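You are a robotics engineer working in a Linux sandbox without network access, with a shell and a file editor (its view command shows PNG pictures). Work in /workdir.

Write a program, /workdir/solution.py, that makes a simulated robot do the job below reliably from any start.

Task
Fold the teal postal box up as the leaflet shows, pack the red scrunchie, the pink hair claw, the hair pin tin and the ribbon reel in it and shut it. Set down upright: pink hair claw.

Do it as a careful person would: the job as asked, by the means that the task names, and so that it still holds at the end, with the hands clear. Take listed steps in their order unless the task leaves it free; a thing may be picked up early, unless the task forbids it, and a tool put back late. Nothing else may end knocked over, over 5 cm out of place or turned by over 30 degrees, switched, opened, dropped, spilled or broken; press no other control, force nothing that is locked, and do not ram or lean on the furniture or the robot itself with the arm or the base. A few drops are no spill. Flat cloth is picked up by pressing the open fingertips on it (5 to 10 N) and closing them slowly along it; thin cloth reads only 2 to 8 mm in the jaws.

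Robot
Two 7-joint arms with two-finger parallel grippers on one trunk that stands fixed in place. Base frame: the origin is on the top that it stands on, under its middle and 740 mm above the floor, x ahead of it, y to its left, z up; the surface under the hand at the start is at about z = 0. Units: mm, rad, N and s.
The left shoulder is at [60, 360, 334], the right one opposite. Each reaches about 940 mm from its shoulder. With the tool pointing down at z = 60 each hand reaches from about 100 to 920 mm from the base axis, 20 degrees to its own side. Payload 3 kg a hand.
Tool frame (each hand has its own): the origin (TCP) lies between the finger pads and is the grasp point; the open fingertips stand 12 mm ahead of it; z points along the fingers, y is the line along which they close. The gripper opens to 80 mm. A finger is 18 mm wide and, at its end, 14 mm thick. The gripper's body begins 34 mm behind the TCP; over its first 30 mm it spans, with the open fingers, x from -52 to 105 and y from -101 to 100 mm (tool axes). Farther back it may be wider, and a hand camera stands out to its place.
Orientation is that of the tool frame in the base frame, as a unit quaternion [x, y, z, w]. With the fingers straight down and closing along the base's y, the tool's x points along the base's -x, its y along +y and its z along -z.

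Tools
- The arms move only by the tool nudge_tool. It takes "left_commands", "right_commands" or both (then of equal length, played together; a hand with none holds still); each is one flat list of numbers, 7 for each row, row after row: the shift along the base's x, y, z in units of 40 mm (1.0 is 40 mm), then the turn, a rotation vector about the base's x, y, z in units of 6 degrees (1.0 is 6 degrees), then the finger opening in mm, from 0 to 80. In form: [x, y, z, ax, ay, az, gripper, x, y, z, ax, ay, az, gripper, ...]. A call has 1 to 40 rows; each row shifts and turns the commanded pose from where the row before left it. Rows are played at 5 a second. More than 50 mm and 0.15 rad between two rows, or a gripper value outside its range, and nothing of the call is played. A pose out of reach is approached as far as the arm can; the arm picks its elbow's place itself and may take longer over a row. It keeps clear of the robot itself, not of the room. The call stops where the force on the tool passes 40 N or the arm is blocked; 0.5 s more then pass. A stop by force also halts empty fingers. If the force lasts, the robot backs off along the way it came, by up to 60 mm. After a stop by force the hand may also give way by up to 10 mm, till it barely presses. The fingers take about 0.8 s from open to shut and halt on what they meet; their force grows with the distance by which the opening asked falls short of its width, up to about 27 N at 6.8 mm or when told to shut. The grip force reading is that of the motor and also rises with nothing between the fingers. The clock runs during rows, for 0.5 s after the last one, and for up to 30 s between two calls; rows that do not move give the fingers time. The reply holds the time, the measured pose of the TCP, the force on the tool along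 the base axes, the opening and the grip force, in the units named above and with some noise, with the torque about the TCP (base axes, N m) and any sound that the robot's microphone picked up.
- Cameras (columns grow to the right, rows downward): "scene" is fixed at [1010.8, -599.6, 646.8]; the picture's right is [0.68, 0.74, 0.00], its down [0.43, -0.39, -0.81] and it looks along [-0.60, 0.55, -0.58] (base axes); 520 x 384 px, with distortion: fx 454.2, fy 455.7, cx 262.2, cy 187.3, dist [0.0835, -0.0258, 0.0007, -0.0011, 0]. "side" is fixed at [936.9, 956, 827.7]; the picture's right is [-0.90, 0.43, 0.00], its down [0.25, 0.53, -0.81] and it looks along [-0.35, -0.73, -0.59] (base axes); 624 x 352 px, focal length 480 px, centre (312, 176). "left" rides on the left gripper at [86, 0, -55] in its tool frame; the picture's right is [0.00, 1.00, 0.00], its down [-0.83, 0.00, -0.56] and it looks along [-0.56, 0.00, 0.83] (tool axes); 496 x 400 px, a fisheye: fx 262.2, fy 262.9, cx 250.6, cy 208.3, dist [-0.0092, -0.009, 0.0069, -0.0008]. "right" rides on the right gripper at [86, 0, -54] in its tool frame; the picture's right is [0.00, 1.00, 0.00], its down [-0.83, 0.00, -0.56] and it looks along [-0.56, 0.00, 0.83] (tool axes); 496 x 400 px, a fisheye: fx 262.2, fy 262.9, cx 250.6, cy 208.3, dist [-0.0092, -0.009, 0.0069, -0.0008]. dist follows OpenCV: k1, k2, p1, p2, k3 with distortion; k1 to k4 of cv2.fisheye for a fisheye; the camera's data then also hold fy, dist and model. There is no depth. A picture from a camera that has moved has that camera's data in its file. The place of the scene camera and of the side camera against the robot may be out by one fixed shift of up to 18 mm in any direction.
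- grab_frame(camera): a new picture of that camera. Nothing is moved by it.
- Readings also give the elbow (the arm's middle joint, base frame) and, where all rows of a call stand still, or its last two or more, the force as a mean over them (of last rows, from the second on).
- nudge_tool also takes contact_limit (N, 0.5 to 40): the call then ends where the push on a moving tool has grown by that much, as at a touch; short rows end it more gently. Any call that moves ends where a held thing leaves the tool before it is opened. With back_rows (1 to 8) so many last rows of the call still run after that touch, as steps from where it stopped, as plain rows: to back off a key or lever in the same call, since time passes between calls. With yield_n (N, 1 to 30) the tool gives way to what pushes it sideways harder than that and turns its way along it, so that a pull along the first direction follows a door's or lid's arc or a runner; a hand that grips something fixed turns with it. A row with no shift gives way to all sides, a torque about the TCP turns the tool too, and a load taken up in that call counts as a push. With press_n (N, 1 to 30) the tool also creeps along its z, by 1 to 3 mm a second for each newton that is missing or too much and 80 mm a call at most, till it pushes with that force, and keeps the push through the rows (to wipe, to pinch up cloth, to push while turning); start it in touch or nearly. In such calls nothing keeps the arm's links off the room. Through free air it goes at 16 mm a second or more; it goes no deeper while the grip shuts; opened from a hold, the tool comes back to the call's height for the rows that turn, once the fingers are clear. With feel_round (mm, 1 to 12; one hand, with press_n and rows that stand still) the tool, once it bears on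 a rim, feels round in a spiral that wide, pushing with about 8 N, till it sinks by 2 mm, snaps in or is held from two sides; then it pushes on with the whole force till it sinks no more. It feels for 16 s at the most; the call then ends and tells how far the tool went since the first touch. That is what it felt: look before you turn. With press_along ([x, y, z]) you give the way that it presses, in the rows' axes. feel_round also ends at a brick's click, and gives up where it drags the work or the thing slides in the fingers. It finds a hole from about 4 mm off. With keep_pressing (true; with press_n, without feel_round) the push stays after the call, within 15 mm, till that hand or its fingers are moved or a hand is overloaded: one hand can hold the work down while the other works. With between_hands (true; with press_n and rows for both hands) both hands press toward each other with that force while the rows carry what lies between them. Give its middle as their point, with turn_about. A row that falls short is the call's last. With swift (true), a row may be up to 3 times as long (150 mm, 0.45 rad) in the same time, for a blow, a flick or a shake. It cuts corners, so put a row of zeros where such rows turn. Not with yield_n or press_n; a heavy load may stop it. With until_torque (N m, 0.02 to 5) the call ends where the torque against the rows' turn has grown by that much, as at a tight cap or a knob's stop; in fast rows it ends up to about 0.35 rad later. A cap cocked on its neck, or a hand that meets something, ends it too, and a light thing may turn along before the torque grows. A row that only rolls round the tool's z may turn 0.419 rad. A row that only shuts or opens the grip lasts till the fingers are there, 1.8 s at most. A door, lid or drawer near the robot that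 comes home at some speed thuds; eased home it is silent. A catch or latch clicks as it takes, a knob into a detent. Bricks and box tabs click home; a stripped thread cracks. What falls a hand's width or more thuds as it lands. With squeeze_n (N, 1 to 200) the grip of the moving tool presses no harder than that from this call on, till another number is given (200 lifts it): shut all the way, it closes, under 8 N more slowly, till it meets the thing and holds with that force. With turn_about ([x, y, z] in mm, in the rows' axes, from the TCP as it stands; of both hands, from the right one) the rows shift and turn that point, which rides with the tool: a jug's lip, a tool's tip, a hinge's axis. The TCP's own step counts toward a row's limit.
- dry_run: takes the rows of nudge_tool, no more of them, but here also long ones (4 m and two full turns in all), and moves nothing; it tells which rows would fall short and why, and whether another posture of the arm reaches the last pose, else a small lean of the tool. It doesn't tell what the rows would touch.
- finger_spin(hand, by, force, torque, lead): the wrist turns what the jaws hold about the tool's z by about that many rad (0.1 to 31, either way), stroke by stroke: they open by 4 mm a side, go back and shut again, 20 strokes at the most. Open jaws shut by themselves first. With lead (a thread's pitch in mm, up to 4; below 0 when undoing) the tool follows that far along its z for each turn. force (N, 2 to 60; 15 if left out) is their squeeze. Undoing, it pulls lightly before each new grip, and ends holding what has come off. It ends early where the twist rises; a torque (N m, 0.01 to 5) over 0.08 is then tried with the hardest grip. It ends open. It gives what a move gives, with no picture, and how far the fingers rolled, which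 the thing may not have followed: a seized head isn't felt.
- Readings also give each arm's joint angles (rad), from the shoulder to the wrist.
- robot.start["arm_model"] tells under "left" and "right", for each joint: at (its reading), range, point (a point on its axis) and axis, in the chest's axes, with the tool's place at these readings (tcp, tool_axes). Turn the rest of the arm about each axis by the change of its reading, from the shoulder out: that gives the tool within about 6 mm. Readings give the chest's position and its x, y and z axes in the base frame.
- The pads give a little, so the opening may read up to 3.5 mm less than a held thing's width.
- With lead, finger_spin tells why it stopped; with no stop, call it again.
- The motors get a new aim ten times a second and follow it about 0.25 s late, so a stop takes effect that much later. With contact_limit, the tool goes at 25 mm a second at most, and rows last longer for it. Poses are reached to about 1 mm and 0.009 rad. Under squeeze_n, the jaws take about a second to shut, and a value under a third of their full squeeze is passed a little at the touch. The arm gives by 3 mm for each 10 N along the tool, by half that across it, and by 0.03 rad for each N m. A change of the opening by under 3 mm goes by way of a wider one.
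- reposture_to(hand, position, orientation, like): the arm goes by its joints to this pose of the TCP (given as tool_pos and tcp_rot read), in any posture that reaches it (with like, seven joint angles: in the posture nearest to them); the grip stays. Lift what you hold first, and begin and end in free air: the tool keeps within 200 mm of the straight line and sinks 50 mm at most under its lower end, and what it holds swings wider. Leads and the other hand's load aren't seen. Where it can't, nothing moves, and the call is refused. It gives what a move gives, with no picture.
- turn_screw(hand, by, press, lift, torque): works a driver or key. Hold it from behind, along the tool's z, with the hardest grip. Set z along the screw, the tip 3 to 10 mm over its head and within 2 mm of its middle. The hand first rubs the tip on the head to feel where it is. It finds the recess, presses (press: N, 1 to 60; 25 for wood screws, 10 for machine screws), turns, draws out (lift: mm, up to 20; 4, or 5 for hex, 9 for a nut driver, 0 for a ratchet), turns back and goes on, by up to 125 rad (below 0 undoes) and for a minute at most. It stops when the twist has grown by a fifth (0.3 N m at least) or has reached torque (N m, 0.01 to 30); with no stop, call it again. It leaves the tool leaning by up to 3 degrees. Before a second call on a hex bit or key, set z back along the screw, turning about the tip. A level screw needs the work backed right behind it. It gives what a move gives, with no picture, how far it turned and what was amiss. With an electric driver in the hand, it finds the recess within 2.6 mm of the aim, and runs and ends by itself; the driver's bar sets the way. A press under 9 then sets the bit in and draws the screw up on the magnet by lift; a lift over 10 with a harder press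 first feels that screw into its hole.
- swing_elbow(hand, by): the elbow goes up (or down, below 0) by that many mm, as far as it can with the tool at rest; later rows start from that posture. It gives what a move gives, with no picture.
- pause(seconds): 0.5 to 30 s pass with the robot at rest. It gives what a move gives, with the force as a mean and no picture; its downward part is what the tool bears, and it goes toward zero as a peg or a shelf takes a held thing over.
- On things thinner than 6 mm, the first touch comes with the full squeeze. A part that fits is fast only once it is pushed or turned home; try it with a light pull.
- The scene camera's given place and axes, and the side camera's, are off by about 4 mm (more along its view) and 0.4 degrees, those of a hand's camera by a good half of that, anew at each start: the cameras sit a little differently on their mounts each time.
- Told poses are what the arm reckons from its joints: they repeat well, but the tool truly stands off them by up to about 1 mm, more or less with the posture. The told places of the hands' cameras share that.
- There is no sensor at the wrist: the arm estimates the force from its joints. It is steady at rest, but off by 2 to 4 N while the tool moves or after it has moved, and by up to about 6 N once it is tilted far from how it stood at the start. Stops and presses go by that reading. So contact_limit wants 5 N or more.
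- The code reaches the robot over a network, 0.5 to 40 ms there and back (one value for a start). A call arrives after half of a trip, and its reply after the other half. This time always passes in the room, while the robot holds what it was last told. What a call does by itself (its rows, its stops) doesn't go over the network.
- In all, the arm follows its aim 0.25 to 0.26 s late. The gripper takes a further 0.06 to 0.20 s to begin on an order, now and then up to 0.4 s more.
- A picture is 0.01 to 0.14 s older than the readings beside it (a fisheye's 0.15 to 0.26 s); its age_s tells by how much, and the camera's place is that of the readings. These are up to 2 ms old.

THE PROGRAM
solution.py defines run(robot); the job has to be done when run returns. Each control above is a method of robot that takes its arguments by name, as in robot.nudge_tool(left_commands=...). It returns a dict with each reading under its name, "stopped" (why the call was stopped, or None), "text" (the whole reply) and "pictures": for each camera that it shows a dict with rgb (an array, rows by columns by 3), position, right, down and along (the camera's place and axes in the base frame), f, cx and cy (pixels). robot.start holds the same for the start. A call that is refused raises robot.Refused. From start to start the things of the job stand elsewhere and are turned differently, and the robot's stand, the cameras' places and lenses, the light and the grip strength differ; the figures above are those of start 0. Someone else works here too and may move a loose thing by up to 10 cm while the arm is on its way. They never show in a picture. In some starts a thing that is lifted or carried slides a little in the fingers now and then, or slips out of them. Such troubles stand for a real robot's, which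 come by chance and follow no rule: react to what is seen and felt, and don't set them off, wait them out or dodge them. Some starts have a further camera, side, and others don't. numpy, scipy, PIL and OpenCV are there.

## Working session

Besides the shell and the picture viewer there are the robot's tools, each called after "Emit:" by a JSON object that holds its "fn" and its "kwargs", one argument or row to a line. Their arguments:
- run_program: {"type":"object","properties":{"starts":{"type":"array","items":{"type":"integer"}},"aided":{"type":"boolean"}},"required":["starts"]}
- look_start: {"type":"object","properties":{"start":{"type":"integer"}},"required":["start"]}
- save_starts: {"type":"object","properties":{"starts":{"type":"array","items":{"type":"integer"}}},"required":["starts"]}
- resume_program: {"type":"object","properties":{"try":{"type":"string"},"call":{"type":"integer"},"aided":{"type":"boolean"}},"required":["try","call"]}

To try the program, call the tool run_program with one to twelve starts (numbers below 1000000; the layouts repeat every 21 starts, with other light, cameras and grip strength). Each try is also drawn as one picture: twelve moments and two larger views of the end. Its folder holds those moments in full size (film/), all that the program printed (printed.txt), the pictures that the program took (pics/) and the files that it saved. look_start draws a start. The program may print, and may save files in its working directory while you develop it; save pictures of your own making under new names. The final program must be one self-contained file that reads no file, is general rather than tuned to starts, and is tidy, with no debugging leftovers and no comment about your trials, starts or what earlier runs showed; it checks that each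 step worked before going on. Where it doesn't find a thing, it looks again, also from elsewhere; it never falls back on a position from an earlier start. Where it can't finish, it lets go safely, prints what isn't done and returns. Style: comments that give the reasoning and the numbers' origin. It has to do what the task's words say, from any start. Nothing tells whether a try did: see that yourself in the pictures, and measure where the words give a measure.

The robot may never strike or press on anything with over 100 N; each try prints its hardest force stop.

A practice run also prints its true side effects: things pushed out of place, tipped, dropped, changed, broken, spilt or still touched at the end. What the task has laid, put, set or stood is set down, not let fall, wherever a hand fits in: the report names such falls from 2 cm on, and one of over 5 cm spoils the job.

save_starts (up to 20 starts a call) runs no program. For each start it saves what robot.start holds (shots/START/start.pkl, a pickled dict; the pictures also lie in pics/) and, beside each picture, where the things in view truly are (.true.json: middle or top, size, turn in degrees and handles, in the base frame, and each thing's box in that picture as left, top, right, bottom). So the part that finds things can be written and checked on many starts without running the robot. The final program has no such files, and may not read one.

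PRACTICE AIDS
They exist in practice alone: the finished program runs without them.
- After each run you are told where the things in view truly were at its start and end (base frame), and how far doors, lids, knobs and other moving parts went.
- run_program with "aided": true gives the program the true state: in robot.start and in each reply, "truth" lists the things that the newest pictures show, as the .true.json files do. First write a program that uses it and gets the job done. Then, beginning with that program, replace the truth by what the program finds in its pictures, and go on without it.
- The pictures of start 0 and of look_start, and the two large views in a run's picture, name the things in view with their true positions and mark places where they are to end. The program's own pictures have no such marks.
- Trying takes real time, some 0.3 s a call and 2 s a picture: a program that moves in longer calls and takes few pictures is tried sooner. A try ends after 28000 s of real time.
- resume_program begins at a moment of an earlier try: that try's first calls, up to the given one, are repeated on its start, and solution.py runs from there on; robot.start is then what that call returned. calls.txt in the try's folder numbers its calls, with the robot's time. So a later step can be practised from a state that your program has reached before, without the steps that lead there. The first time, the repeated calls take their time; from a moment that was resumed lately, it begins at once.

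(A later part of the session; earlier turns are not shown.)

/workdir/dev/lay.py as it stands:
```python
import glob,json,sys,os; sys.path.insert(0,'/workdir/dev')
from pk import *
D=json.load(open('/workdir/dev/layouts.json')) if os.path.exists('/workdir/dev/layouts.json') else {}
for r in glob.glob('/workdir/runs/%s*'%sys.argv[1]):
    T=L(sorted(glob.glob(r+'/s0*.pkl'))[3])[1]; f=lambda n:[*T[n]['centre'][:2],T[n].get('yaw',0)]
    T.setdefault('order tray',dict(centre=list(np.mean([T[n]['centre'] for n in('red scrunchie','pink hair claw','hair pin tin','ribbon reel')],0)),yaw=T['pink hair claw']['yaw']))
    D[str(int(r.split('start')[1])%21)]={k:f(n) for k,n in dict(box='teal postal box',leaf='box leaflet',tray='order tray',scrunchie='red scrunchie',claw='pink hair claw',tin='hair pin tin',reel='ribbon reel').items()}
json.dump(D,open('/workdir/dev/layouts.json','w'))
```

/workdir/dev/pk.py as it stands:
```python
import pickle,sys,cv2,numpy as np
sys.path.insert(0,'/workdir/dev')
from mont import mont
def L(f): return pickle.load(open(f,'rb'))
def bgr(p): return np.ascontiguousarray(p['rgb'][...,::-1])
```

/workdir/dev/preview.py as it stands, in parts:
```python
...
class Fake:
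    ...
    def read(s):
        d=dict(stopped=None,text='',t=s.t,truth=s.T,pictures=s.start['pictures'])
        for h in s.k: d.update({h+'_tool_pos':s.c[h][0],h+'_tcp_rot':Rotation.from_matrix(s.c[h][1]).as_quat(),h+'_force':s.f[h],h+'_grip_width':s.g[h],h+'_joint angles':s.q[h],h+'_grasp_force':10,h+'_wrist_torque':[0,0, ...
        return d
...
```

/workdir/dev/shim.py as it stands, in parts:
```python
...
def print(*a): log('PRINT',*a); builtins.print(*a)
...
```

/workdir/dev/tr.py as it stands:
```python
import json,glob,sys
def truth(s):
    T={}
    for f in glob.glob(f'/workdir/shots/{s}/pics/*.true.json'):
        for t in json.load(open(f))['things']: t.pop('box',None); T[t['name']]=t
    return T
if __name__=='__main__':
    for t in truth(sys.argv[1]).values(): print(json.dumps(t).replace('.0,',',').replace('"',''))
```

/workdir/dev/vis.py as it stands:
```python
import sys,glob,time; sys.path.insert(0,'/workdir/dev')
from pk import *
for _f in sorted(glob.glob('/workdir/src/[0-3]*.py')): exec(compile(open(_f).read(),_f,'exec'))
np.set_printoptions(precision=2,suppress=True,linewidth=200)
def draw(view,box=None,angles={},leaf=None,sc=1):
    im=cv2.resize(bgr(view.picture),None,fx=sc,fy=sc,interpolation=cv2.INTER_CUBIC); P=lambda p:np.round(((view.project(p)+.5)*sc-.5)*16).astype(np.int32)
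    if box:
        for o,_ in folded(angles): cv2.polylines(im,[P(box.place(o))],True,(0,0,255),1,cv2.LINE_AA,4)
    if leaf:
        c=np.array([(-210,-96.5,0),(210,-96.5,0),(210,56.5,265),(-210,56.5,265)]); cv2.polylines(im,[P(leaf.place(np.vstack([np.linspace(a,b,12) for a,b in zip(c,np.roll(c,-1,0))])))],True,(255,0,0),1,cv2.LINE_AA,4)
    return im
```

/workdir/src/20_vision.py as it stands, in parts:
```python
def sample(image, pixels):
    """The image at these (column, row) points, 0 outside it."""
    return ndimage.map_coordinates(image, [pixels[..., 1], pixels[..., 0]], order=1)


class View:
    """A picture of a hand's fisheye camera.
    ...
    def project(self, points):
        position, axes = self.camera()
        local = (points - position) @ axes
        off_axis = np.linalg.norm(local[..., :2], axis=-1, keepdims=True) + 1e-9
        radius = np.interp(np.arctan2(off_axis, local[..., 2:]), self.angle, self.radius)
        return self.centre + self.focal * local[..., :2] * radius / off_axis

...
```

Emit:
{"fn": "run_program", "kwargs": {
  "starts": [3,5,7,8,9,12,16,19,23],
  "aided": true
}}

```text
start 3: the program ran to its end; ended at 23 s after 16 calls; force stops 0; side effects: none; picture: runs/073_start3/film.png
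truly, at the start (base frame, mm): teal postal box middle [458.0, 33.0, 2.0], turned -3.0 degrees; red scrunchie middle [471.0, -222.0, 14.0], its own corners [[495.0, -237.0, 14.0], [489.0, -201.0, 13.0], [445.0, -207.0, 13.0], [449.0, -241.0, 14.0]], 72% lying open; teal postal box inside top [459.0, 35.0, 3.0], turned -3.0 degrees; pink hair claw middle [478.0, -304.0, 19.0], turned 95.0 degrees; hair pin tin middle [388.0, -312.0, 14.0], turned 95.0 degrees; ribbon reel middle [381.0, -231.0, 15.0], turned 95.0 degrees; teal postal box right side middle [574.0, 27.0, 2.0], turned to 0.0 degrees (shut 90.0, open 0.0); teal postal box right back ear middle [581.0, 147.0, 2.0], turned to 0.0 degrees (shut 90.0, open 0.0); teal postal box right front ear middle [567.0, -96.0, 2.0], turned to -0.0 degrees (shut 90.0, open 0.0); order tray middle [429.0, -267.0, 6.0], turned 95.0 degrees; teal postal box back wall middle [465.0, 154.0, 2.0], turned to -0.0 degrees (shut 90.0, open 0.0); teal postal box front wall middle [452.0, -88.0, 2.0], turned to -0.0 degrees (shut 90.0, open 0.0); teal postal box wall top middle [450.0, -116.0, 2.0], turned to -0.0 degrees (shut 90.0, open 0.0); teal postal box right lid wing middle [578.0, 267.0, 2.0], turned to 0.0 degrees (shut 90.0, open 0.0); teal postal box inner wall middle [448.0, -143.0, 2.0], turned to 0.0 degrees (shut 90.0, open 0.0); teal postal box lid middle [472.0, 270.0, 2.0], turned to 0.0 degrees (shut 90.0, open 0.0)
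truly, at the end (base frame, mm): teal postal box middle [458.0, 33.0, 2.0], turned -3.0 degrees; red scrunchie middle [471.0, -222.0, 14.0], its own corners [[495.0, -237.0, 14.0], [489.0, -201.0, 13.0], [445.0, -207.0, 13.0], [449.0, -241.0, 14.0]], 72% lying open; teal postal box inside top [459.0, 35.0, 3.0], turned -3.0 degrees; pink hair claw middle [478.0, -304.0, 19.0], turned 95.0 degrees; hair pin tin middle [388.0, -312.0, 14.0], turned 95.0 degrees; ribbon reel middle [381.0, -231.0, 15.0], turned 95.0 degrees; order tray middle [429.0, -267.0, 6.0], turned 95.0 degrees; teal postal box inner wall middle [448.0, -143.0, 2.0], turned to 0.0 degrees (shut 90.0, open 0.0); teal postal box wall top middle [450.0, -116.0, 2.0], turned to -0.0 degrees (shut 90.0, open 0.0); teal postal box left front ear middle [336.0, -82.0, 2.0], turned to -0.0 degrees (shut 90.0, open 0.0); teal postal box front wall middle [452.0, -88.0, 2.0], turned to -0.0 degrees (shut 90.0, open 0.0); teal postal box right front ear middle [567.0, -96.0, 2.0], turned to -0.0 degrees (shut 90.0, open 0.0); teal postal box lid flap middle [478.0, 381.0, 2.0], turned to 0.0 degrees (shut 90.0, open 0.0); teal postal box left side middle [342.0, 40.0, 2.0], turned to 0.0 degrees (shut 90.0, open 0.0); box leaflet middle [195.0, 17.0, 133.0], turned 92.0 degrees; teal scrunchie middle [365.0, 508.0, 14.0], its own corners [[377.0, 483.0, 15.0], [388.0, 525.0, 13.0], [345.0, 528.0, 13.0], [352.0, 482.0, 14.0]], 71% lying open
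truly, parts that move: teal postal box right side turns from 90 (shut) to 0 (open) degrees: 0 at the start, 0 to 0 on the way, 0 at the end; teal postal box right back ear turns from 90 (shut) to 0 (open) degrees: 0 at the start, 0 to 0 on the way, 0 at the end; teal postal box right front ear turns from 90 (shut) to 0 (open) degrees: -0 at the start, -0 to -0 on the way, -0 at the end; teal postal box back wall turns from 90 (shut) to 0 (open) degrees: -0 at the start, -0 to -0 on the way, -0 at the end; teal postal box front wall turns from 90 (shut) to 0 (open) degrees: -0 at the start, -0 to -0 on the way, -0 at the end; teal postal box wall top turns from 90 (shut) to 0 (open) degrees: -0 at the start, -0 to -0 on the way, -0 at the end; teal postal box right lid wing turns from 90 (shut) to 0 (open) degrees: 0 at the start, 0 to 0 on the way, 0 at the end; teal postal box inner wall turns from 90 (shut) to 0 (open) degrees: 0 at the start, 0 to 0 on the way, 0 at the end

start 5: the program ran to its end; ended at 23 s after 16 calls; force stops 0; side effects: none; picture: runs/073_start5/film.png
truly, at the start (base frame, mm): teal postal box middle [462.0, 61.0, 2.0], turned 10.0 degrees; red scrunchie middle [485.0, -225.0, 14.0], its own corners [[508.0, -242.0, 14.0], [505.0, -206.0, 13.0], [461.0, -208.0, 13.0], [462.0, -242.0, 14.0]], 72% lying open; teal postal box inside top [462.0, 62.0, 3.0], turned 10.0 degrees; pink hair claw middle [485.0, -307.0, 19.0], turned 90.0 degrees; hair pin tin middle [395.0, -307.0, 14.0], turned 90.0 degrees; ribbon reel middle [395.0, -225.0, 15.0], turned 90.0 degrees; order tray middle [440.0, -266.0, 6.0], turned 90.0 degrees; teal postal box right side middle [576.0, 82.0, 2.0], turned to 0.0 degrees (shut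 90.0, open 0.0); teal postal box right front ear middle [598.0, -39.0, 2.0], turned to -0.0 degrees (shut 90.0, open 0.0); teal postal box front wall middle [484.0, -59.0, 2.0], turned to -0.0 degrees (shut 90.0, open 0.0); teal postal box wall top middle [489.0, -86.0, 2.0], turned to -0.0 degrees (shut 90.0, open 0.0); teal postal box right back ear middle [554.0, 200.0, 2.0], turned to 0.0 degrees (shut 90.0, open 0.0); teal postal box inner wall middle [494.0, -113.0, 2.0], turned to 0.0 degrees (shut 90.0, open 0.0); teal postal box back wall middle [440.0, 180.0, 2.0], turned to -0.0 degrees (shut 90.0, open 0.0); teal postal box left side middle [348.0, 39.0, 2.0], turned to 0.0 degrees (shut 90.0, open 0.0); teal postal box left front ear middle [370.0, -81.0, 2.0], turned to -0.0 degrees (shut 90.0, open 0.0)
truly, at the end (base frame, mm): teal postal box middle [462.0, 61.0, 2.0], turned 10.0 degrees; red scrunchie middle [485.0, -225.0, 14.0], its own corners [[508.0, -242.0, 14.0], [505.0, -206.0, 13.0], [461.0, -208.0, 13.0], [462.0, -242.0, 14.0]], 72% lying open; teal postal box inside top [462.0, 62.0, 3.0], turned 10.0 degrees; pink hair claw middle [485.0, -307.0, 19.0], turned 90.0 degrees; hair pin tin middle [395.0, -307.0, 14.0], turned 90.0 degrees; ribbon reel middle [395.0, -225.0, 15.0], turned 90.0 degrees; order tray middle [440.0, -266.0, 6.0], turned 90.0 degrees; teal postal box left front ear middle [370.0, -81.0, 2.0], turned to -0.0 degrees (shut 90.0, open 0.0); teal postal box inner wall middle [494.0, -113.0, 2.0], turned to 0.0 degrees (shut 90.0, open 0.0); teal postal box wall top middle [489.0, -86.0, 2.0], turned to -0.0 degrees (shut 90.0, open 0.0); teal postal box front wall middle [484.0, -59.0, 2.0], turned to -0.0 degrees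 (shut 90.0, open 0.0); teal postal box left side middle [348.0, 39.0, 2.0], turned to 0.0 degrees (shut 90.0, open 0.0); teal postal box lid flap middle [398.0, 403.0, 2.0], turned to 0.0 degrees (shut 90.0, open 0.0); teal postal box right lid wing middle [522.0, 316.0, 2.0], turned to 0.0 degrees (shut 90.0, open 0.0); teal scrunchie middle [365.0, 508.0, 14.0], its own corners [[377.0, 483.0, 15.0], [388.0, 525.0, 13.0], [345.0, 528.0, 13.0], [352.0, 482.0, 14.0]], 71% lying open; teal postal box right front ear middle [598.0, -39.0, 2.0], turned to -0.0 degrees (shut 90.0, open 0.0)
truly, parts that move: teal postal box right side turns from 90 (shut) to 0 (open) degrees: 0 at the start, 0 to 0 on the way, 0 at the end; teal postal box right front ear turns from 90 (shut) to 0 (open) degrees: -0 at the start, -0 to -0 on the way, -0 at the end; teal postal box front wall turns from 90 (shut) to 0 (open) degrees: -0 at the start, -0 to -0 on the way, -0 at the end; teal postal box wall top turns from 90 (shut) to 0 (open) degrees: -0 at the start, -0 to -0 on the way, -0 at the end; teal postal box right back ear turns from 90 (shut) to 0 (open) degrees: 0 at the start, 0 to 0 on the way, 0 at the end; teal postal box inner wall turns from 90 (shut) to 0 (open) degrees: 0 at the start, 0 to 0 on the way, 0 at the end; teal postal box back wall turns from 90 (shut) to 0 (open) degrees: -0 at the start, -0 to -0 on the way, -0 at the end; teal postal box left side turns from 90 (shut) to 0 (open) degrees: 0 at the start, 0 to 0 on the way, 0 at the end

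start 7: the program ran to its end; ended at 17 s after 17 calls; force stops 0; side effects: none; picture: runs/073_start7/film.png
truly, at the start (base frame, mm): teal postal box middle [178.0, -178.0, 2.0], turned 171.0 degrees; red scrunchie middle [98.0, 129.0, 14.0], its own corners [[73.0, 143.0, 14.0], [81.0, 107.0, 13.0], [124.0, 116.0, 13.0], [118.0, 149.0, 14.0]], 72% lying open; teal postal box inside top [178.0, -180.0, 3.0], turned 171.0 degrees; pink hair claw middle [86.0, 211.0, 19.0], turned -82.0 degrees; hair pin tin middle [175.0, 223.0, 14.0], turned -82.0 degrees; ribbon reel middle [187.0, 142.0, 15.0], turned -82.0 degrees; box leaflet middle [484.0, -72.0, 133.0], turned -85.0 degrees; teal postal box left front ear middle [312.0, -76.0, 2.0], turned to -0.0 degrees (shut 90.0, open 0.0); teal postal box left side middle [293.0, -197.0, 2.0], turned to 0.0 degrees (shut 90.0, open 0.0); teal postal box left back ear middle [274.0, -316.0, 2.0], turned to 0.0 degrees (shut 90.0, open 0.0); teal postal box front wall middle [197.0, -59.0, 2.0], turned to -0.0 degrees (shut 90.0, open 0.0); teal postal box wall top middle [202.0, -31.0, 2.0], turned to -0.0 degrees (shut 90.0, open 0.0); teal postal box inner wall middle [206.0, -4.0, 2.0], turned to 0.0 degrees (shut 90.0, open 0.0)
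truly, at the end (base frame, mm): teal postal box middle [178.0, -178.0, 2.0], turned 171.0 degrees; red scrunchie middle [98.0, 129.0, 14.0], its own corners [[73.0, 143.0, 14.0], [81.0, 107.0, 13.0], [124.0, 116.0, 13.0], [118.0, 149.0, 14.0]], 72% lying open; teal postal box inside top [178.0, -180.0, 3.0], turned 171.0 degrees; pink hair claw middle [86.0, 211.0, 19.0], turned -82.0 degrees; hair pin tin middle [175.0, 223.0, 14.0], turned -82.0 degrees; ribbon reel middle [187.0, 142.0, 15.0], turned -82.0 degrees; order tray middle [136.0, 176.0, 6.0], turned -82.0 degrees; teal postal box inner wall middle [206.0, -4.0, 2.0], turned to 0.0 degrees (shut 90.0, open 0.0); teal postal box wall top middle [202.0, -31.0, 2.0], turned to -0.0 degrees (shut 90.0, open 0.0); teal postal box right front ear middle [83.0, -39.0, 2.0], turned to -0.0 degrees (shut 90.0, open 0.0); teal postal box front wall middle [197.0, -59.0, 2.0], turned to -0.0 degrees (shut 90.0, open 0.0); teal postal box left front ear middle [312.0, -76.0, 2.0], turned to -0.0 degrees (shut 90.0, open 0.0); teal postal box right side middle [64.0, -160.0, 2.0], turned to 0.0 degrees (shut 90.0, open 0.0); teal postal box left side middle [293.0, -197.0, 2.0], turned to 0.0 degrees (shut 90.0, open 0.0); box leaflet middle [484.0, -72.0, 133.0], turned -85.0 degrees; teal postal box right back ear middle [45.0, -279.0, 2.0], turned to 0.0 degrees (shut 90.0, open 0.0)
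truly, parts that move: teal postal box left front ear turns from 90 (shut) to 0 (open) degrees: -0 at the start, -0 to -0 on the way, -0 at the end; teal postal box left side turns from 90 (shut) to 0 (open) degrees: 0 at the start, 0 to 0 on the way, 0 at the end; teal postal box left back ear turns from 90 (shut) to 0 (open) degrees: 0 at the start, 0 to 0 on the way, 0 at the end; teal postal box front wall turns from 90 (shut) to 0 (open) degrees: -0 at the start, -0 to -0 on the way, -0 at the end; teal postal box wall top turns from 90 (shut) to 0 (open) degrees: -0 at the start, -0 to -0 on the way, -0 at the end; teal postal box inner wall turns from 90 (shut) to 0 (open) degrees: 0 at the start, 0 to 0 on the way, 0 at the end; teal postal box right front ear turns from 90 (shut) to 0 (open) degrees: -0 at the start, -0 to -0 on the way, -0 at the end; teal postal box right side turns from 90 (shut) to 0 (open) degrees: 0 at the start, 0 to 0 on the way, 0 at the end

start 8: the program ran to its end; ended at 24 s after 16 calls; force stops 0; side effects: none; picture: runs/073_start8/film.png
truly, at the start (base frame, mm): teal postal box middle [536.0, 65.0, 2.0], turned -48.0 degrees; red scrunchie middle [340.0, -91.0, 14.0], its own corners [[344.0, -119.0, 14.0], [368.0, -91.0, 13.0], [336.0, -62.0, 13.0], [312.0, -87.0, 14.0]], 70% lying open; teal postal box inside top [537.0, 66.0, 3.0], turned -48.0 degrees; pink hair claw middle [282.0, -149.0, 19.0], turned 45.0 degrees; hair pin tin middle [218.0, -86.0, 14.0], turned 45.0 degrees; ribbon reel middle [276.0, -28.0, 15.0], turned 45.0 degrees; teal postal box left lid wing middle [645.0, 305.0, 2.0], turned to 0.0 degrees (shut 90.0, open 0.0); teal postal box left back ear middle [549.0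, 232.0, 2.0], turned to 0.0 degrees (shut 90.0, open 0.0); teal postal box lid middle [713.0, 223.0, 2.0], turned to 0.0 degrees (shut 90.0, open 0.0); teal postal box right front ear middle [522.0, -103.0, 2.0], turned to -0.0 degrees (shut 90.0, open 0.0); teal postal box back wall middle [626.0, 146.0, 2.0], turned to -0.0 degrees (shut 90.0, open 0.0); teal postal box lid flap middle [796.0, 297.0, 2.0], turned to 0.0 degrees (shut 90.0, open 0.0); box leaflet middle [331.0, 374.0, 133.0], turned 49.0 degrees; teal postal box left side middle [459.0, 152.0, 2.0], turned to 0.0 degrees (shut 90.0, open 0.0); teal postal box right lid wing middle [786.0, 146.0, 2.0], turned to 0.0 degrees (shut 90.0, open 0.0); teal postal box right side middle [613.0, -22.0, 2.0], turned to -0.0 degrees (shut 90.0, open 0.0)
truly, at the end (base frame, mm): teal postal box middle [536.0, 65.0, 2.0], turned -48.0 degrees; red scrunchie middle [340.0, -91.0, 14.0], its own corners [[344.0, -119.0, 14.0], [368.0, -91.0, 13.0], [336.0, -62.0, 13.0], [312.0, -87.0, 14.0]], 70% lying open; teal postal box inside top [537.0, 66.0, 3.0], turned -48.0 degrees; pink hair claw middle [282.0, -149.0, 19.0], turned 45.0 degrees; hair pin tin middle [218.0, -86.0, 14.0], turned 45.0 degrees; ribbon reel middle [276.0, -28.0, 15.0], turned 45.0 degrees; order tray middle [279.0, -88.0, 6.0], turned 45.0 degrees; teal postal box inner wall middle [404.0, -52.0, 2.0], turned to 0.0 degrees (shut 90.0, open 0.0); teal postal box left front ear middle [367.0, 70.0, 2.0], turned to -0.0 degrees (shut 90.0, open 0.0); teal postal box wall top middle [425.0, -34.0, 2.0], turned to -0.0 degrees (shut 90.0, open 0.0); teal postal box front wall middle [445.0, -16.0, 2.0], turned to -0.0 degrees (shut 90.0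, open 0.0); box leaflet middle [331.0, 374.0, 133.0], turned 49.0 degrees; teal postal box right front ear middle [522.0, -103.0, 2.0], turned to -0.0 degrees (shut 90.0, open 0.0); teal postal box left side middle [459.0, 152.0, 2.0], turned to 0.0 degrees (shut 90.0, open 0.0); teal postal box left back ear middle [549.0, 232.0, 2.0], turned to 0.0 degrees (shut 90.0, open 0.0); teal postal box left lid wing middle [645.0, 305.0, 2.0], turned to 0.0 degrees (shut 90.0, open 0.0)
truly, parts that move: teal postal box left lid wing turns from 90 (shut) to 0 (open) degrees: 0 at the start, 0 to 0 on the way, 0 at the end; teal postal box left back ear turns from 90 (shut) to 0 (open) degrees: 0 at the start, 0 to 0 on the way, 0 at the end; teal postal box lid turns from 90 (shut) to 0 (open) degrees: 0 at the start, 0 to 0 on the way, 0 at the end; teal postal box right front ear turns from 90 (shut) to 0 (open) degrees: -0 at the start, -0 to -0 on the way, -0 at the end; teal postal box back wall turns from 90 (shut) to 0 (open) degrees: -0 at the start, -0 to -0 on the way, -0 at the end; teal postal box lid flap turns from 90 (shut) to 0 (open) degrees: 0 at the start, 0 to 0 on the way, 0 at the end; teal postal box left side turns from 90 (shut) to 0 (open) degrees: 0 at the start, 0 to 0 on the way, 0 at the end; teal postal box right lid wing turns from 90 (shut) to 0 (open) degrees: 0 at the start, 0 to 0 on the way, 0 at the end

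start 9: the program ran to its end; ended at 23 s after 16 calls; force stops 0; side effects: none; picture: runs/073_start9/film.png
truly, at the start (base frame, mm): teal postal box middle [480.0, 69.0, 2.0], turned -8.0 degrees; red scrunchie middle [498.0, -255.0, 14.0], its own corners [[520.0, -272.0, 14.0], [518.0, -236.0, 13.0], [474.0, -237.0, 13.0], [475.0, -271.0, 14.0]], 72% lying open; teal postal box inside top [480.0, 70.0, 3.0], turned -8.0 degrees; pink hair claw middle [496.0, -337.0, 19.0], turned 89.0 degrees; hair pin tin middle [406.0, -335.0, 14.0], turned 89.0 degrees; ribbon reel middle [408.0, -253.0, 15.0], turned 89.0 degrees; order tray middle [452.0, -295.0, 6.0], turned 89.0 degrees; teal postal box right side middle [595.0, 53.0, 2.0], turned to 0.0 degrees (shut 90.0, open 0.0); teal postal box right back ear middle [611.0, 172.0, 2.0], turned to 0.0 degrees (shut 90.0, open 0.0); teal postal box right front ear middle [578.0, -69.0, 2.0], turned to -0.0 degrees (shut 90.0, open 0.0); teal postal box back wall middle [496.0, 189.0, 2.0], turned to -0.0 degrees (shut 90.0, open 0.0); teal postal box right lid wing middle [618.0, 292.0, 2.0], turned to 0.0 degrees (shut 90.0, open 0.0); teal postal box front wall middle [463.0, -52.0, 2.0], turned to -0.0 degrees (shut 90.0, open 0.0); teal postal box wall top middle [460.0, -79.0, 2.0], turned to -0.0 degrees (shut 90.0, open 0.0); teal postal box lid middle [512.0, 304.0, 2.0], turned to 0.0 degrees (shut 90.0, open 0.0); teal postal box inner wall middle [456.0, -106.0, 2.0], turned to 0.0 degrees (shut 90.0, open 0.0)
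truly, at the end (base frame, mm): teal postal box middle [480.0, 69.0, 2.0], turned -8.0 degrees; red scrunchie middle [498.0, -255.0, 14.0], its own corners [[520.0, -272.0, 14.0], [518.0, -236.0, 13.0], [474.0, -237.0, 13.0], [475.0, -271.0, 14.0]], 72% lying open; teal postal box inside top [480.0, 70.0, 3.0], turned -8.0 degrees; pink hair claw middle [496.0, -337.0, 19.0], turned 89.0 degrees; hair pin tin middle [406.0, -335.0, 14.0], turned 89.0 degrees; ribbon reel middle [408.0, -253.0, 15.0], turned 89.0 degrees; order tray middle [452.0, -295.0, 6.0], turned 89.0 degrees; teal postal box inner wall middle [456.0, -106.0, 2.0], turned to 0.0 degrees (shut 90.0, open 0.0); teal postal box wall top middle [460.0, -79.0, 2.0], turned to -0.0 degrees (shut 90.0, open 0.0); teal postal box front wall middle [463.0, -52.0, 2.0], turned to -0.0 degrees (shut 90.0, open 0.0); teal postal box left front ear middle [348.0, -37.0, 2.0], turned to -0.0 degrees (shut 90.0, open 0.0); teal postal box right front ear middle [578.0, -69.0, 2.0], turned to -0.0 degrees (shut 90.0, open 0.0); teal postal box lid flap middle [527.0, 414.0, 2.0], turned to 0.0 degrees (shut 90.0, open 0.0); teal scrunchie middle [365.0, 508.0, 14.0], its own corners [[377.0, 483.0, 15.0], [388.0, 525.0, 13.0], [345.0, 528.0, 13.0], [352.0, 482.0, 14.0]], 71% lying open; teal postal box lid middle [512.0, 304.0, 2.0], turned to 0.0 degrees (shut 90.0, open 0.0); teal postal box left lid wing middle [407.0, 321.0, 2.0], turned to 0.0 degrees (shut 90.0, open 0.0)
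truly, parts that move: teal postal box right side turns from 90 (shut) to 0 (open) degrees: 0 at the start, 0 to 0 on the way, 0 at the end; teal postal box right back ear turns from 90 (shut) to 0 (open) degrees: 0 at the start, 0 to 0 on the way, 0 at the end; teal postal box right front ear turns from 90 (shut) to 0 (open) degrees: -0 at the start, -0 to -0 on the way, -0 at the end; teal postal box back wall turns from 90 (shut) to 0 (open) degrees: -0 at the start, -0 to -0 on the way, -0 at the end; teal postal box right lid wing turns from 90 (shut) to 0 (open) degrees: 0 at the start, 0 to 0 on the way, 0 at the end; teal postal box front wall turns from 90 (shut) to 0 (open) degrees: -0 at the start, -0 to -0 on the way, -0 at the end; teal postal box wall top turns from 90 (shut) to 0 (open) degrees: -0 at the start, -0 to -0 on the way, -0 at the end; teal postal box lid turns from 90 (shut) to 0 (open) degrees: 0 at the start, 0 to 0 on the way, 0 at the end

start 12: the program ran to its end; ended at 24 s after 16 calls; force stops 0; side effects: none; picture: runs/073_start12/film.png
truly, at the start (base frame, mm): teal postal box middle [430.0, 73.0, 2.0], turned -6.0 degrees; red scrunchie middle [459.0, -235.0, 14.0], its own corners [[484.0, -248.0, 14.0], [476.0, -213.0, 13.0], [433.0, -222.0, 13.0], [439.0, -255.0, 14.0]], 71% lying open; teal postal box inside top [430.0, 74.0, 3.0], turned -6.0 degrees; pink hair claw middle [471.0, -316.0, 19.0], turned 98.0 degrees; hair pin tin middle [382.0, -330.0, 14.0], turned 98.0 degrees; ribbon reel middle [370.0, -248.0, 15.0], turned 98.0 degrees; teal postal box right front ear middle [531.0, -62.0, 2.0], turned to -0.0 degrees (shut 90.0, open 0.0); teal postal box right side middle [545.0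, 60.0, 2.0], turned to 0.0 degrees (shut 90.0, open 0.0); teal postal box front wall middle [416.0, -48.0, 2.0], turned to -0.0 degrees (shut 90.0, open 0.0); teal postal box wall top middle [413.0, -76.0, 2.0], turned to -0.0 degrees (shut 90.0, open 0.0); teal postal box inner wall middle [410.0, -103.0, 2.0], turned to 0.0 degrees (shut 90.0, open 0.0); order tray middle [420.0, -282.0, 6.0], turned 98.0 degrees; teal postal box right back ear middle [559.0, 180.0, 2.0], turned to 0.0 degrees (shut 90.0, open 0.0); teal postal box left front ear middle [301.0, -36.0, 2.0], turned to -0.0 degrees (shut 90.0, open 0.0); teal postal box back wall middle [444.0, 193.0, 2.0], turned to -0.0 degrees (shut 90.0, open 0.0); teal postal box left side middle [314.0, 86.0, 2.0], turned to 0.0 degrees (shut 90.0, open 0.0)
truly, at the end (base frame, mm): teal postal box middle [430.0, 73.0, 2.0], turned -6.0 degrees; red scrunchie middle [459.0, -235.0, 14.0], its own corners [[484.0, -248.0, 14.0], [476.0, -213.0, 13.0], [433.0, -222.0, 13.0], [439.0, -255.0, 14.0]], 71% lying open; teal postal box inside top [430.0, 74.0, 3.0], turned -6.0 degrees; pink hair claw middle [471.0, -316.0, 19.0], turned 98.0 degrees; hair pin tin middle [382.0, -330.0, 14.0], turned 98.0 degrees; ribbon reel middle [370.0, -248.0, 15.0], turned 98.0 degrees; order tray middle [420.0, -282.0, 6.0], turned 98.0 degrees; teal postal box inner wall middle [410.0, -103.0, 2.0], turned to 0.0 degrees (shut 90.0, open 0.0); teal postal box wall top middle [413.0, -76.0, 2.0], turned to -0.0 degrees (shut 90.0, open 0.0); teal postal box front wall middle [416.0, -48.0, 2.0], turned to -0.0 degrees (shut 90.0, open 0.0); teal postal box left front ear middle [301.0, -36.0, 2.0], turned to -0.0 degrees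 (shut 90.0, open 0.0); box leaflet middle [173.0, -47.0, 133.0], turned 87.0 degrees; teal postal box right front ear middle [531.0, -62.0, 2.0], turned to -0.0 degrees (shut 90.0, open 0.0); teal postal box lid flap middle [469.0, 419.0, 2.0], turned to 0.0 degrees (shut 90.0, open 0.0); teal scrunchie middle [365.0, 508.0, 14.0], its own corners [[377.0, 483.0, 15.0], [388.0, 525.0, 13.0], [345.0, 528.0, 13.0], [352.0, 482.0, 14.0]], 71% lying open; teal postal box lid middle [457.0, 308.0, 2.0], turned to 0.0 degrees (shut 90.0, open 0.0)
truly, parts that move: teal postal box right front ear turns from 90 (shut) to 0 (open) degrees: -0 at the start, -0 to -0 on the way, -0 at the end; teal postal box right side turns from 90 (shut) to 0 (open) degrees: 0 at the start, 0 to 0 on the way, 0 at the end; teal postal box front wall turns from 90 (shut) to 0 (open) degrees: -0 at the start, -0 to -0 on the way, -0 at the end; teal postal box wall top turns from 90 (shut) to 0 (open) degrees: -0 at the start, -0 to -0 on the way, -0 at the end; teal postal box inner wall turns from 90 (shut) to 0 (open) degrees: 0 at the start, 0 to 0 on the way, 0 at the end; teal postal box right back ear turns from 90 (shut) to 0 (open) degrees: 0 at the start, 0 to 0 on the way, 0 at the end; teal postal box left front ear turns from 90 (shut) to 0 (open) degrees: -0 at the start, -0 to -0 on the way, -0 at the end; teal postal box back wall turns from 90 (shut) to 0 (open) degrees: -0 at the start, -0 to -0 on the way, -0 at the end

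start 16: the program ran to its end; ended at 18 s after 17 calls; force stops 0; side effects: none; picture: runs/073_start16/film.png
truly, at the start (base frame, mm): teal postal box middle [52.0, -193.0, 2.0], turned 178.0 degrees; red scrunchie middle [56.0, 104.0, 14.0], its own corners [[34.0, 121.0, 14.0], [36.0, 85.0, 13.0], [80.0, 87.0, 13.0], [79.0, 120.0, 14.0]], 71% lying open; teal postal box inside top [52.0, -195.0, 3.0], turned 178.0 degrees; pink hair claw middle [57.0, 186.0, 19.0], turned -91.0 degrees; hair pin tin middle [147.0, 185.0, 14.0], turned -91.0 degrees; ribbon reel middle [146.0, 103.0, 15.0], turned -91.0 degrees; box leaflet middle [390.0, -84.0, 133.0], turned -106.0 degrees; left window handle middle [779.0, 135.0, 607.0], turned to 0.0 degrees (shut 0.0, open 90.0); teal postal box left side middle [168.0, -198.0, 2.0], turned to 0.0 degrees (shut 90.0, open 0.0); teal postal box left front ear middle [173.0, -75.0, 2.0], turned to -0.0 degrees (shut 90.0, open 0.0)
truly, at the end (base frame, mm): teal postal box middle [52.0, -193.0, 2.0], turned 178.0 degrees; red scrunchie middle [56.0, 104.0, 14.0], its own corners [[34.0, 121.0, 14.0], [36.0, 85.0, 13.0], [80.0, 87.0, 13.0], [79.0, 120.0, 14.0]], 71% lying open; teal postal box inside top [52.0, -195.0, 3.0], turned 178.0 degrees; pink hair claw middle [57.0, 186.0, 19.0], turned -91.0 degrees; hair pin tin middle [147.0, 185.0, 14.0], turned -91.0 degrees; ribbon reel middle [146.0, 103.0, 15.0], turned -91.0 degrees; order tray middle [102.0, 145.0, 6.0], turned -91.0 degrees; teal postal box inner wall middle [59.0, -17.0, 2.0], turned to 0.0 degrees (shut 90.0, open 0.0); teal postal box wall top middle [58.0, -44.0, 2.0], turned to -0.0 degrees (shut 90.0, open 0.0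); teal postal box left front ear middle [173.0, -75.0, 2.0], turned to -0.0 degrees (shut 90.0, open 0.0); teal postal box front wall middle [57.0, -72.0, 2.0], turned to -0.0 degrees (shut 90.0, open 0.0); teal postal box right front ear middle [-59.0, -66.0, 2.0], turned to -0.0 degrees (shut 90.0, open 0.0); box leaflet middle [390.0, -84.0, 133.0], turned -106.0 degrees; teal postal box left side middle [168.0, -198.0, 2.0], turned to 0.0 degrees (shut 90.0, open 0.0); teal postal box right side middle [-64.0, -189.0, 2.0], turned to 0.0 degrees (shut 90.0, open 0.0); teal postal box left back ear middle [163.0, -318.0, 2.0], turned to 0.0 degrees (shut 90.0, open 0.0)
truly, parts that move: left window handle turns from 0 (shut) to 90 (open) degrees: 0 at the start, 0 to 0 on the way, 0 at the end; teal postal box left side turns from 90 (shut) to 0 (open) degrees: 0 at the start, 0 to 0 on the way, 0 at the end; teal postal box left front ear turns from 90 (shut) to 0 (open) degrees: -0 at the start, -0 to -0 on the way, -0 at the end; right window handle turns from 0 (shut) to 90 (open) degrees: 0 at the start, 0 to 0 on the way, 0 at the end; teal postal box inner wall turns from 90 (shut) to 0 (open) degrees: 0 at the start, 0 to 0 on the way, 0 at the end; teal postal box wall top turns from 90 (shut) to 0 (open) degrees: -0 at the start, -0 to -0 on the way, -0 at the end; teal postal box front wall turns from 90 (shut) to 0 (open) degrees: -0 at the start, -0 to -0 on the way, -0 at the end; teal postal box right front ear turns from 90 (shut) to 0 (open) degrees: -0 at the start, -0 to -0 on the way, -0 at the end

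start 19: the program ran to its end; ended at 24 s after 16 calls; force stops 0; side effects: none; picture: runs/073_start19/film.png
truly, at the start (base frame, mm): teal postal box middle [490.0, -102.0, 2.0], turned 48.0 degrees; red scrunchie middle [670.0, -343.0, 14.0], its own corners [[698.0, -348.0, 14.0], [678.0, -317.0, 13.0], [641.0, -339.0, 13.0], [657.0, -369.0, 14.0]], 73% lying open; teal postal box inside top [489.0, -101.0, 3.0], turned 48.0 degrees; pink hair claw middle [708.0, -416.0, 19.0], turned 118.0 degrees; hair pin tin middle [628.0, -458.0, 14.0], turned 118.0 degrees; ribbon reel middle [590.0, -385.0, 15.0], turned 118.0 degrees; teal postal box right side middle [567.0, -16.0, 2.0], turned to 0.0 degrees (shut 90.0, open 0.0); teal postal box right back ear middle [477.0, 65.0, 2.0], turned to 0.0 degrees (shut 90.0, open 0.0); teal postal box right front ear middle [658.0, -98.0, 2.0], turned to -0.0 degrees (shut 90.0, open 0.0); teal postal box back wall middle [400.0, -21.0, 2.0], turned to -0.0 degrees (shut 90.0, open 0.0); teal postal box front wall middle [580.0, -183.0, 2.0], turned to -0.0 degrees (shut 90.0, open 0.0); teal postal box wall top middle [601.0, -202.0, 2.0], turned to -0.0 degrees (shut 90.0, open 0.0); teal postal box right lid wing middle [382.0, 138.0, 2.0], turned to 0.0 degrees (shut 90.0, open 0.0); teal postal box left side middle [412.0, -189.0, 2.0], turned to 0.0 degrees (shut 90.0, open 0.0); teal postal box inner wall middle [621.0, -220.0, 2.0], turned to 0.0 degrees (shut 90.0, open 0.0); order tray middle [649.0, -401.0, 6.0], turned 118.0 degrees
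truly, at the end (base frame, mm): teal postal box middle [490.0, -102.0, 2.0], turned 48.0 degrees; red scrunchie middle [670.0, -343.0, 14.0], its own corners [[698.0, -348.0, 14.0], [678.0, -317.0, 13.0], [641.0, -339.0, 13.0], [657.0, -369.0, 14.0]], 73% lying open; teal postal box inside top [489.0, -101.0, 3.0], turned 48.0 degrees; pink hair claw middle [708.0, -416.0, 19.0], turned 118.0 degrees; hair pin tin middle [628.0, -458.0, 14.0], turned 118.0 degrees; ribbon reel middle [590.0, -385.0, 15.0], turned 118.0 degrees; order tray middle [649.0, -401.0, 6.0], turned 118.0 degrees; teal postal box left front ear middle [504.0, -270.0, 2.0], turned to -0.0 degrees (shut 90.0, open 0.0); teal postal box inner wall middle [621.0, -220.0, 2.0], turned to 0.0 degrees (shut 90.0, open 0.0); teal postal box wall top middle [601.0, -202.0, 2.0], turned to -0.0 degrees (shut 90.0, open 0.0); teal postal box front wall middle [580.0, -183.0, 2.0], turned to -0.0 degrees (shut 90.0, open 0.0); teal postal box left side middle [412.0, -189.0, 2.0], turned to 0.0 degrees (shut 90.0, open 0.0); teal postal box right front ear middle [658.0, -98.0, 2.0], turned to -0.0 degrees (shut 90.0, open 0.0); teal postal box right side middle [567.0, -16.0, 2.0], turned to 0.0 degrees (shut 90.0, open 0.0); teal postal box left back ear middle [323.0, -108.0, 2.0], turned to 0.0 degrees (shut 90.0, open 0.0); teal postal box right lid wing middle [382.0, 138.0, 2.0], turned to 0.0 degrees (shut 90.0, open 0.0)
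truly, parts that move: teal postal box right side turns from 90 (shut) to 0 (open) degrees: 0 at the start, 0 to 0 on the way, 0 at the end; teal postal box right back ear turns from 90 (shut) to 0 (open) degrees: 0 at the start, 0 to 0 on the way, 0 at the end; teal postal box right front ear turns from 90 (shut) to 0 (open) degrees: -0 at the start, -0 to -0 on the way, -0 at the end; teal postal box back wall turns from 90 (shut) to 0 (open) degrees: -0 at the start, -0 to -0 on the way, -0 at the end; teal postal box front wall turns from 90 (shut) to 0 (open) degrees: -0 at the start, -0 to -0 on the way, -0 at the end; teal postal box wall top turns from 90 (shut) to 0 (open) degrees: -0 at the start, -0 to -0 on the way, -0 at the end; teal postal box right lid wing turns from 90 (shut) to 0 (open) degrees: 0 at the start, 0 to 0 on the way, 0 at the end; teal postal box left side turns from 90 (shut) to 0 (open) degrees: 0 at the start, 0 to 0 on the way, 0 at the end

start 23: the program ran to its end; ended at 18 s after 17 calls; force stops 0; side effects: none; picture: runs/073_start23/film.png
truly, at the start (base frame, mm): teal postal box middle [70.0, -178.0, 2.0], turned 177.0 degrees; red scrunchie middle [102.0, 140.0, 14.0], its own corners [[78.0, 154.0, 14.0], [85.0, 118.0, 13.0], [128.0, 125.0, 13.0], [123.0, 159.0, 14.0]], 71% lying open; teal postal box inside top [70.0, -179.0, 3.0], turned 177.0 degrees; pink hair claw middle [93.0, 221.0, 19.0], turned -83.0 degrees; hair pin tin middle [182.0, 232.0, 14.0], turned -83.0 degrees; ribbon reel middle [192.0, 150.0, 15.0], turned -83.0 degrees; box leaflet middle [470.0, -99.0, 133.0], turned -98.0 degrees
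truly, at the end (base frame, mm): teal postal box middle [70.0, -178.0, 2.0], turned 177.0 degrees; red scrunchie middle [102.0, 140.0, 14.0], its own corners [[78.0, 154.0, 14.0], [85.0, 118.0, 13.0], [128.0, 125.0, 13.0], [123.0, 159.0, 14.0]], 71% lying open; teal postal box inside top [70.0, -179.0, 3.0], turned 177.0 degrees; pink hair claw middle [93.0, 221.0, 19.0], turned -83.0 degrees; hair pin tin middle [182.0, 232.0, 14.0], turned -83.0 degrees; ribbon reel middle [192.0, 150.0, 15.0], turned -83.0 degrees; order tray middle [142.0, 186.0, 6.0], turned -83.0 degrees; teal postal box inner wall middle [80.0, -1.0, 2.0], turned to 0.0 degrees (shut 90.0, open 0.0); teal postal box wall top middle [79.0, -29.0, 2.0], turned to -0.0 degrees (shut 90.0, open 0.0); teal postal box left front ear middle [193.0, -62.0, 2.0], turned to -0.0 degrees (shut 90.0, open 0.0); teal postal box front wall middle [77.0, -57.0, 2.0], turned to -0.0 degrees (shut 90.0, open 0.0); teal postal box right front ear middle [-39.0, -49.0, 2.0], turned to -0.0 degrees (shut 90.0, open 0.0); teal postal box left side middle [186.0, -184.0, 2.0], turned to 0.0 degrees (shut 90.0, open 0.0); box leaflet middle [470.0, -99.0, 133.0], turned -98.0 degrees; teal postal box right side middle [-46.0, -171.0, 2.0], turned to -0.0 degrees (shut 90.0, open 0.0)
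truly, parts that move: teal postal box inner wall turns from 90 (shut) to 0 (open) degrees: 0 at the start, 0 to 0 on the way, 0 at the end; teal postal box wall top turns from 90 (shut) to 0 (open) degrees: -0 at the start, -0 to -0 on the way, -0 at the end; teal postal box left front ear turns from 90 (shut) to 0 (open) degrees: -0 at the start, -0 to -0 on the way, -0 at the end; teal postal box front wall turns from 90 (shut) to 0 (open) degrees: -0 at the start, -0 to -0 on the way, -0 at the end; teal postal box right front ear turns from 90 (shut) to 0 (open) degrees: -0 at the start, -0 to -0 on the way, -0 at the end; teal postal box left side turns from 90 (shut) to 0 (open) degrees: 0 at the start, 0 to 0 on the way, 0 at the end; teal postal box right side turns from 90 (shut) to 0 (open) degrees: -0 at the start, -0 to -0 on the way, -0 at the end
```

```bash
cd /workdir && python3 dev/lay.py 073; sh dev/log - 52 | grep -v ' cal '
```

```text
== 073_start12
box err [0.7 0.6] leaf [0.8 0.3] -0.8 work [517.5  50.8] 356 None
== 073_start16
box err [-4.3  2.6] leaf [-4.  -2.1] -0.5 work [510. -50.] 180 [510. 430.]
89.0 (0, -20) every row is in reach
89.0 (0, -28) every row is in reach
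269.0 (0, -30) every row is in reach
269.0 (0, -45) every row is in reach
-1.0 (28, 0) : row 4, 5 (row 4: the arm would meet the robot's body; short by 42.0 mm and 0.436 rad; no clear posture reach
179.0 (28, 0) : row 4, 5 (row 4: the arm would meet the robot's body; short by 32.0 mm and 0.332 rad; no clear posture reach
-1.0 (40, 0) : row 4, 5 (row 4: the arm would meet the robot's body; short by 41.0 mm and 0.454 rad; no clear posture reach
== 073_start19
box err [0.1 0.2] leaf [-1.3  1.2] -0.5 work [485.7 -59.6] 45 None
== 073_start23
box err [-3.7  2. ] leaf [-2.1 -1.7] 0.1 work [510. -60.] 180 [510. 420.]
97.0 (0, -20) every row is in reach
97.0 (0, -28) every row is in reach
277.0 (0, -30) : row 5 (row 5: the arm would meet the robot's body; short by 41.0 mm and 0.0 rad; no clear posture reaches th
277.0 (0, -45) every row is in reach
7.0 (28, 0) : row 3, 4, 5 (row 3: the arm would meet the robot's body; short by 19.0 mm and 0.192 rad; no clear posture re
187.0 (28, 0) : row 4, 5 (row 4: the arm would meet the robot's body; short by 41.0 mm and 0.471 rad; no clear posture reach
7.0 (40, 0) : row 3, 4, 5 (row 3: the arm would meet the robot's body; short by 15.0 mm and 0.157 rad; no clear posture re
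== 073_start3
box err [-0.6  1.2] leaf [-0.1  1. ] -1.0 work [530.5  69.2] 361 None
== 073_start5
box err [-1.6 -0.5] leaf [-1.3 -0.5] -1.3 work [524.4  70.1] 4 None
== 073_start7
box err [-2.6  4. ] leaf [-2.2 -3. ] -0.7 work [510. -50.] 180 [510. 430.]
98.0 (0, -20) every row is in reach
98.0 (0, -28) every row is in reach
278.0 (0, -30) : row 5 (row 5: the arm would meet the robot's body; short by 40.0 mm and 0.0 rad; no clear posture reaches th
278.0 (0, -45) every row is in reach
8.0 (28, 0) : row 3, 4, 5 (row 3: the arm would meet the robot's body; short by 16.0 mm and 0.157 rad; no clear posture re
188.0 (28, 0) : row 4, 5 (row 4: the arm would meet the robot's body; short by 40.0 mm and 0.471 rad; no clear posture reach
8.0 (40, 0) : row 3, 4, 5 (row 3: the arm would meet the robot's body; short by 13.0 mm and 0.14 rad; no clear posture rea
== 073_start8
box err [0.8 0.3] leaf [0.9 0.9] -0.6 work [553.7 117.9] 318 None
== 073_start9
box err [ 0.1 -0.2] leaf [-0.9 -0.2] -0.4 work [525.1  30.8] 358 None
```

```bash
cd /workdir && cat > tmp/g.py <<'E'
exec(open('dev/vis.py').read())
G={'red scrunchie':18,'pink hair claw':28,'hair pin tin':24,'ribbon reel':26}; rows=[]
for r in sorted(glob.glob('runs/07[23]*')):
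    F=sorted(glob.glob(r+'/s0*.pkl'))
    if len(F)<5: continue
    row=[]; txt=''
    for f in (F[1] if L(F[4])[1]['red scrunchie']['centre'][1]<0 else F[0],F[4]):
        p,T,m=L(f)[:3]; T=L(F[4])[1]; v=View(p,m)
        for n,z in G.items():
            g=np.mgrid[-40:40,-40:40,z:z+1].transpose(1,2,3,0)[:,:,0]+np.array(T[n]['centre'])*(1,1,0); px=v.project(g)
            im=np.stack([sample(v.rgb[...,k],px) for k in range(3)],-1); row.append(im[...,::-1].astype(np.uint8))
            if f==F[4]:
                R=np.hypot(*np.mgrid[-40:40,-40:40]); c=np.median(im[(R<(9 if 'claw' in n else 18))&(R>(0 if 'claw' in n else 11))],0); txt+=' %3d %3d %3d |'%tuple(c)
    print(r[5:],txt); rows.append(np.hstack(row))
if len(rows)%2: rows.append(rows[0]*0)
h=len(rows)//2; cv2.imwrite('tmp/a.png',np.hstack([np.vstack(rows[:h]),np.vstack(rows[h:])]))
E
python3 tmp/g.py; python3 dev/tr.py 0 | grep -E "claw|tin|reel" | cut -c1-330
```

```text
072_start1  133  35  48 | 164 101 126 |  88  88  73 | 226 220 226 |
072_start2  145  42  59 | 226 144 193 | 134 140 124 | 254 254 254 |
073_start12   89  21  30 | 150  98 119 |  91  99  87 | 195 204 210 |
073_start16  101  21  30 | 164  94 119 | 102 106  86 | 226 226 231 |
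073_start19  130  33  43 | 196 120 142 |  87  87  68 | 232 228 224 |
073_start23   97  19  28 | 166  95 117 |  86  86  68 | 183 176 174 |
073_start3  115  27  39 | 173 106 132 |  94  96  77 | 235 232 240 |
073_start5   93  21  30 | 175 103 124 | 104 107  79 | 217 212 210 |
073_start7   93  19  28 | 155  86 108 |  96  98  77 | 225 229 232 |
073_start8   98  21  31 | 168 106 129 | 113 117 107 | 244 228 222 |
073_start9   85  16  24 | 132  74  93 |  91  92  80 | 194 188 192 |
{name: pink hair claw, centre: [476, -340, 19.0], size: [45, 24, 29.0], yaw: 90, tilt: 0, foot_top_z: [4, 33.0]}
{name: hair pin tin, centre: [386, -340, 14.0], size: [46, 46, 20.0], yaw: 90, tilt: 0, foot_top_z: [4, 24.0]}
{name: ribbon reel, centre: [387, -258, 15.0], size: [46, 46, 22.0], yaw: 90, tilt: 0, foot_top_z: [4, 26.0]}
```

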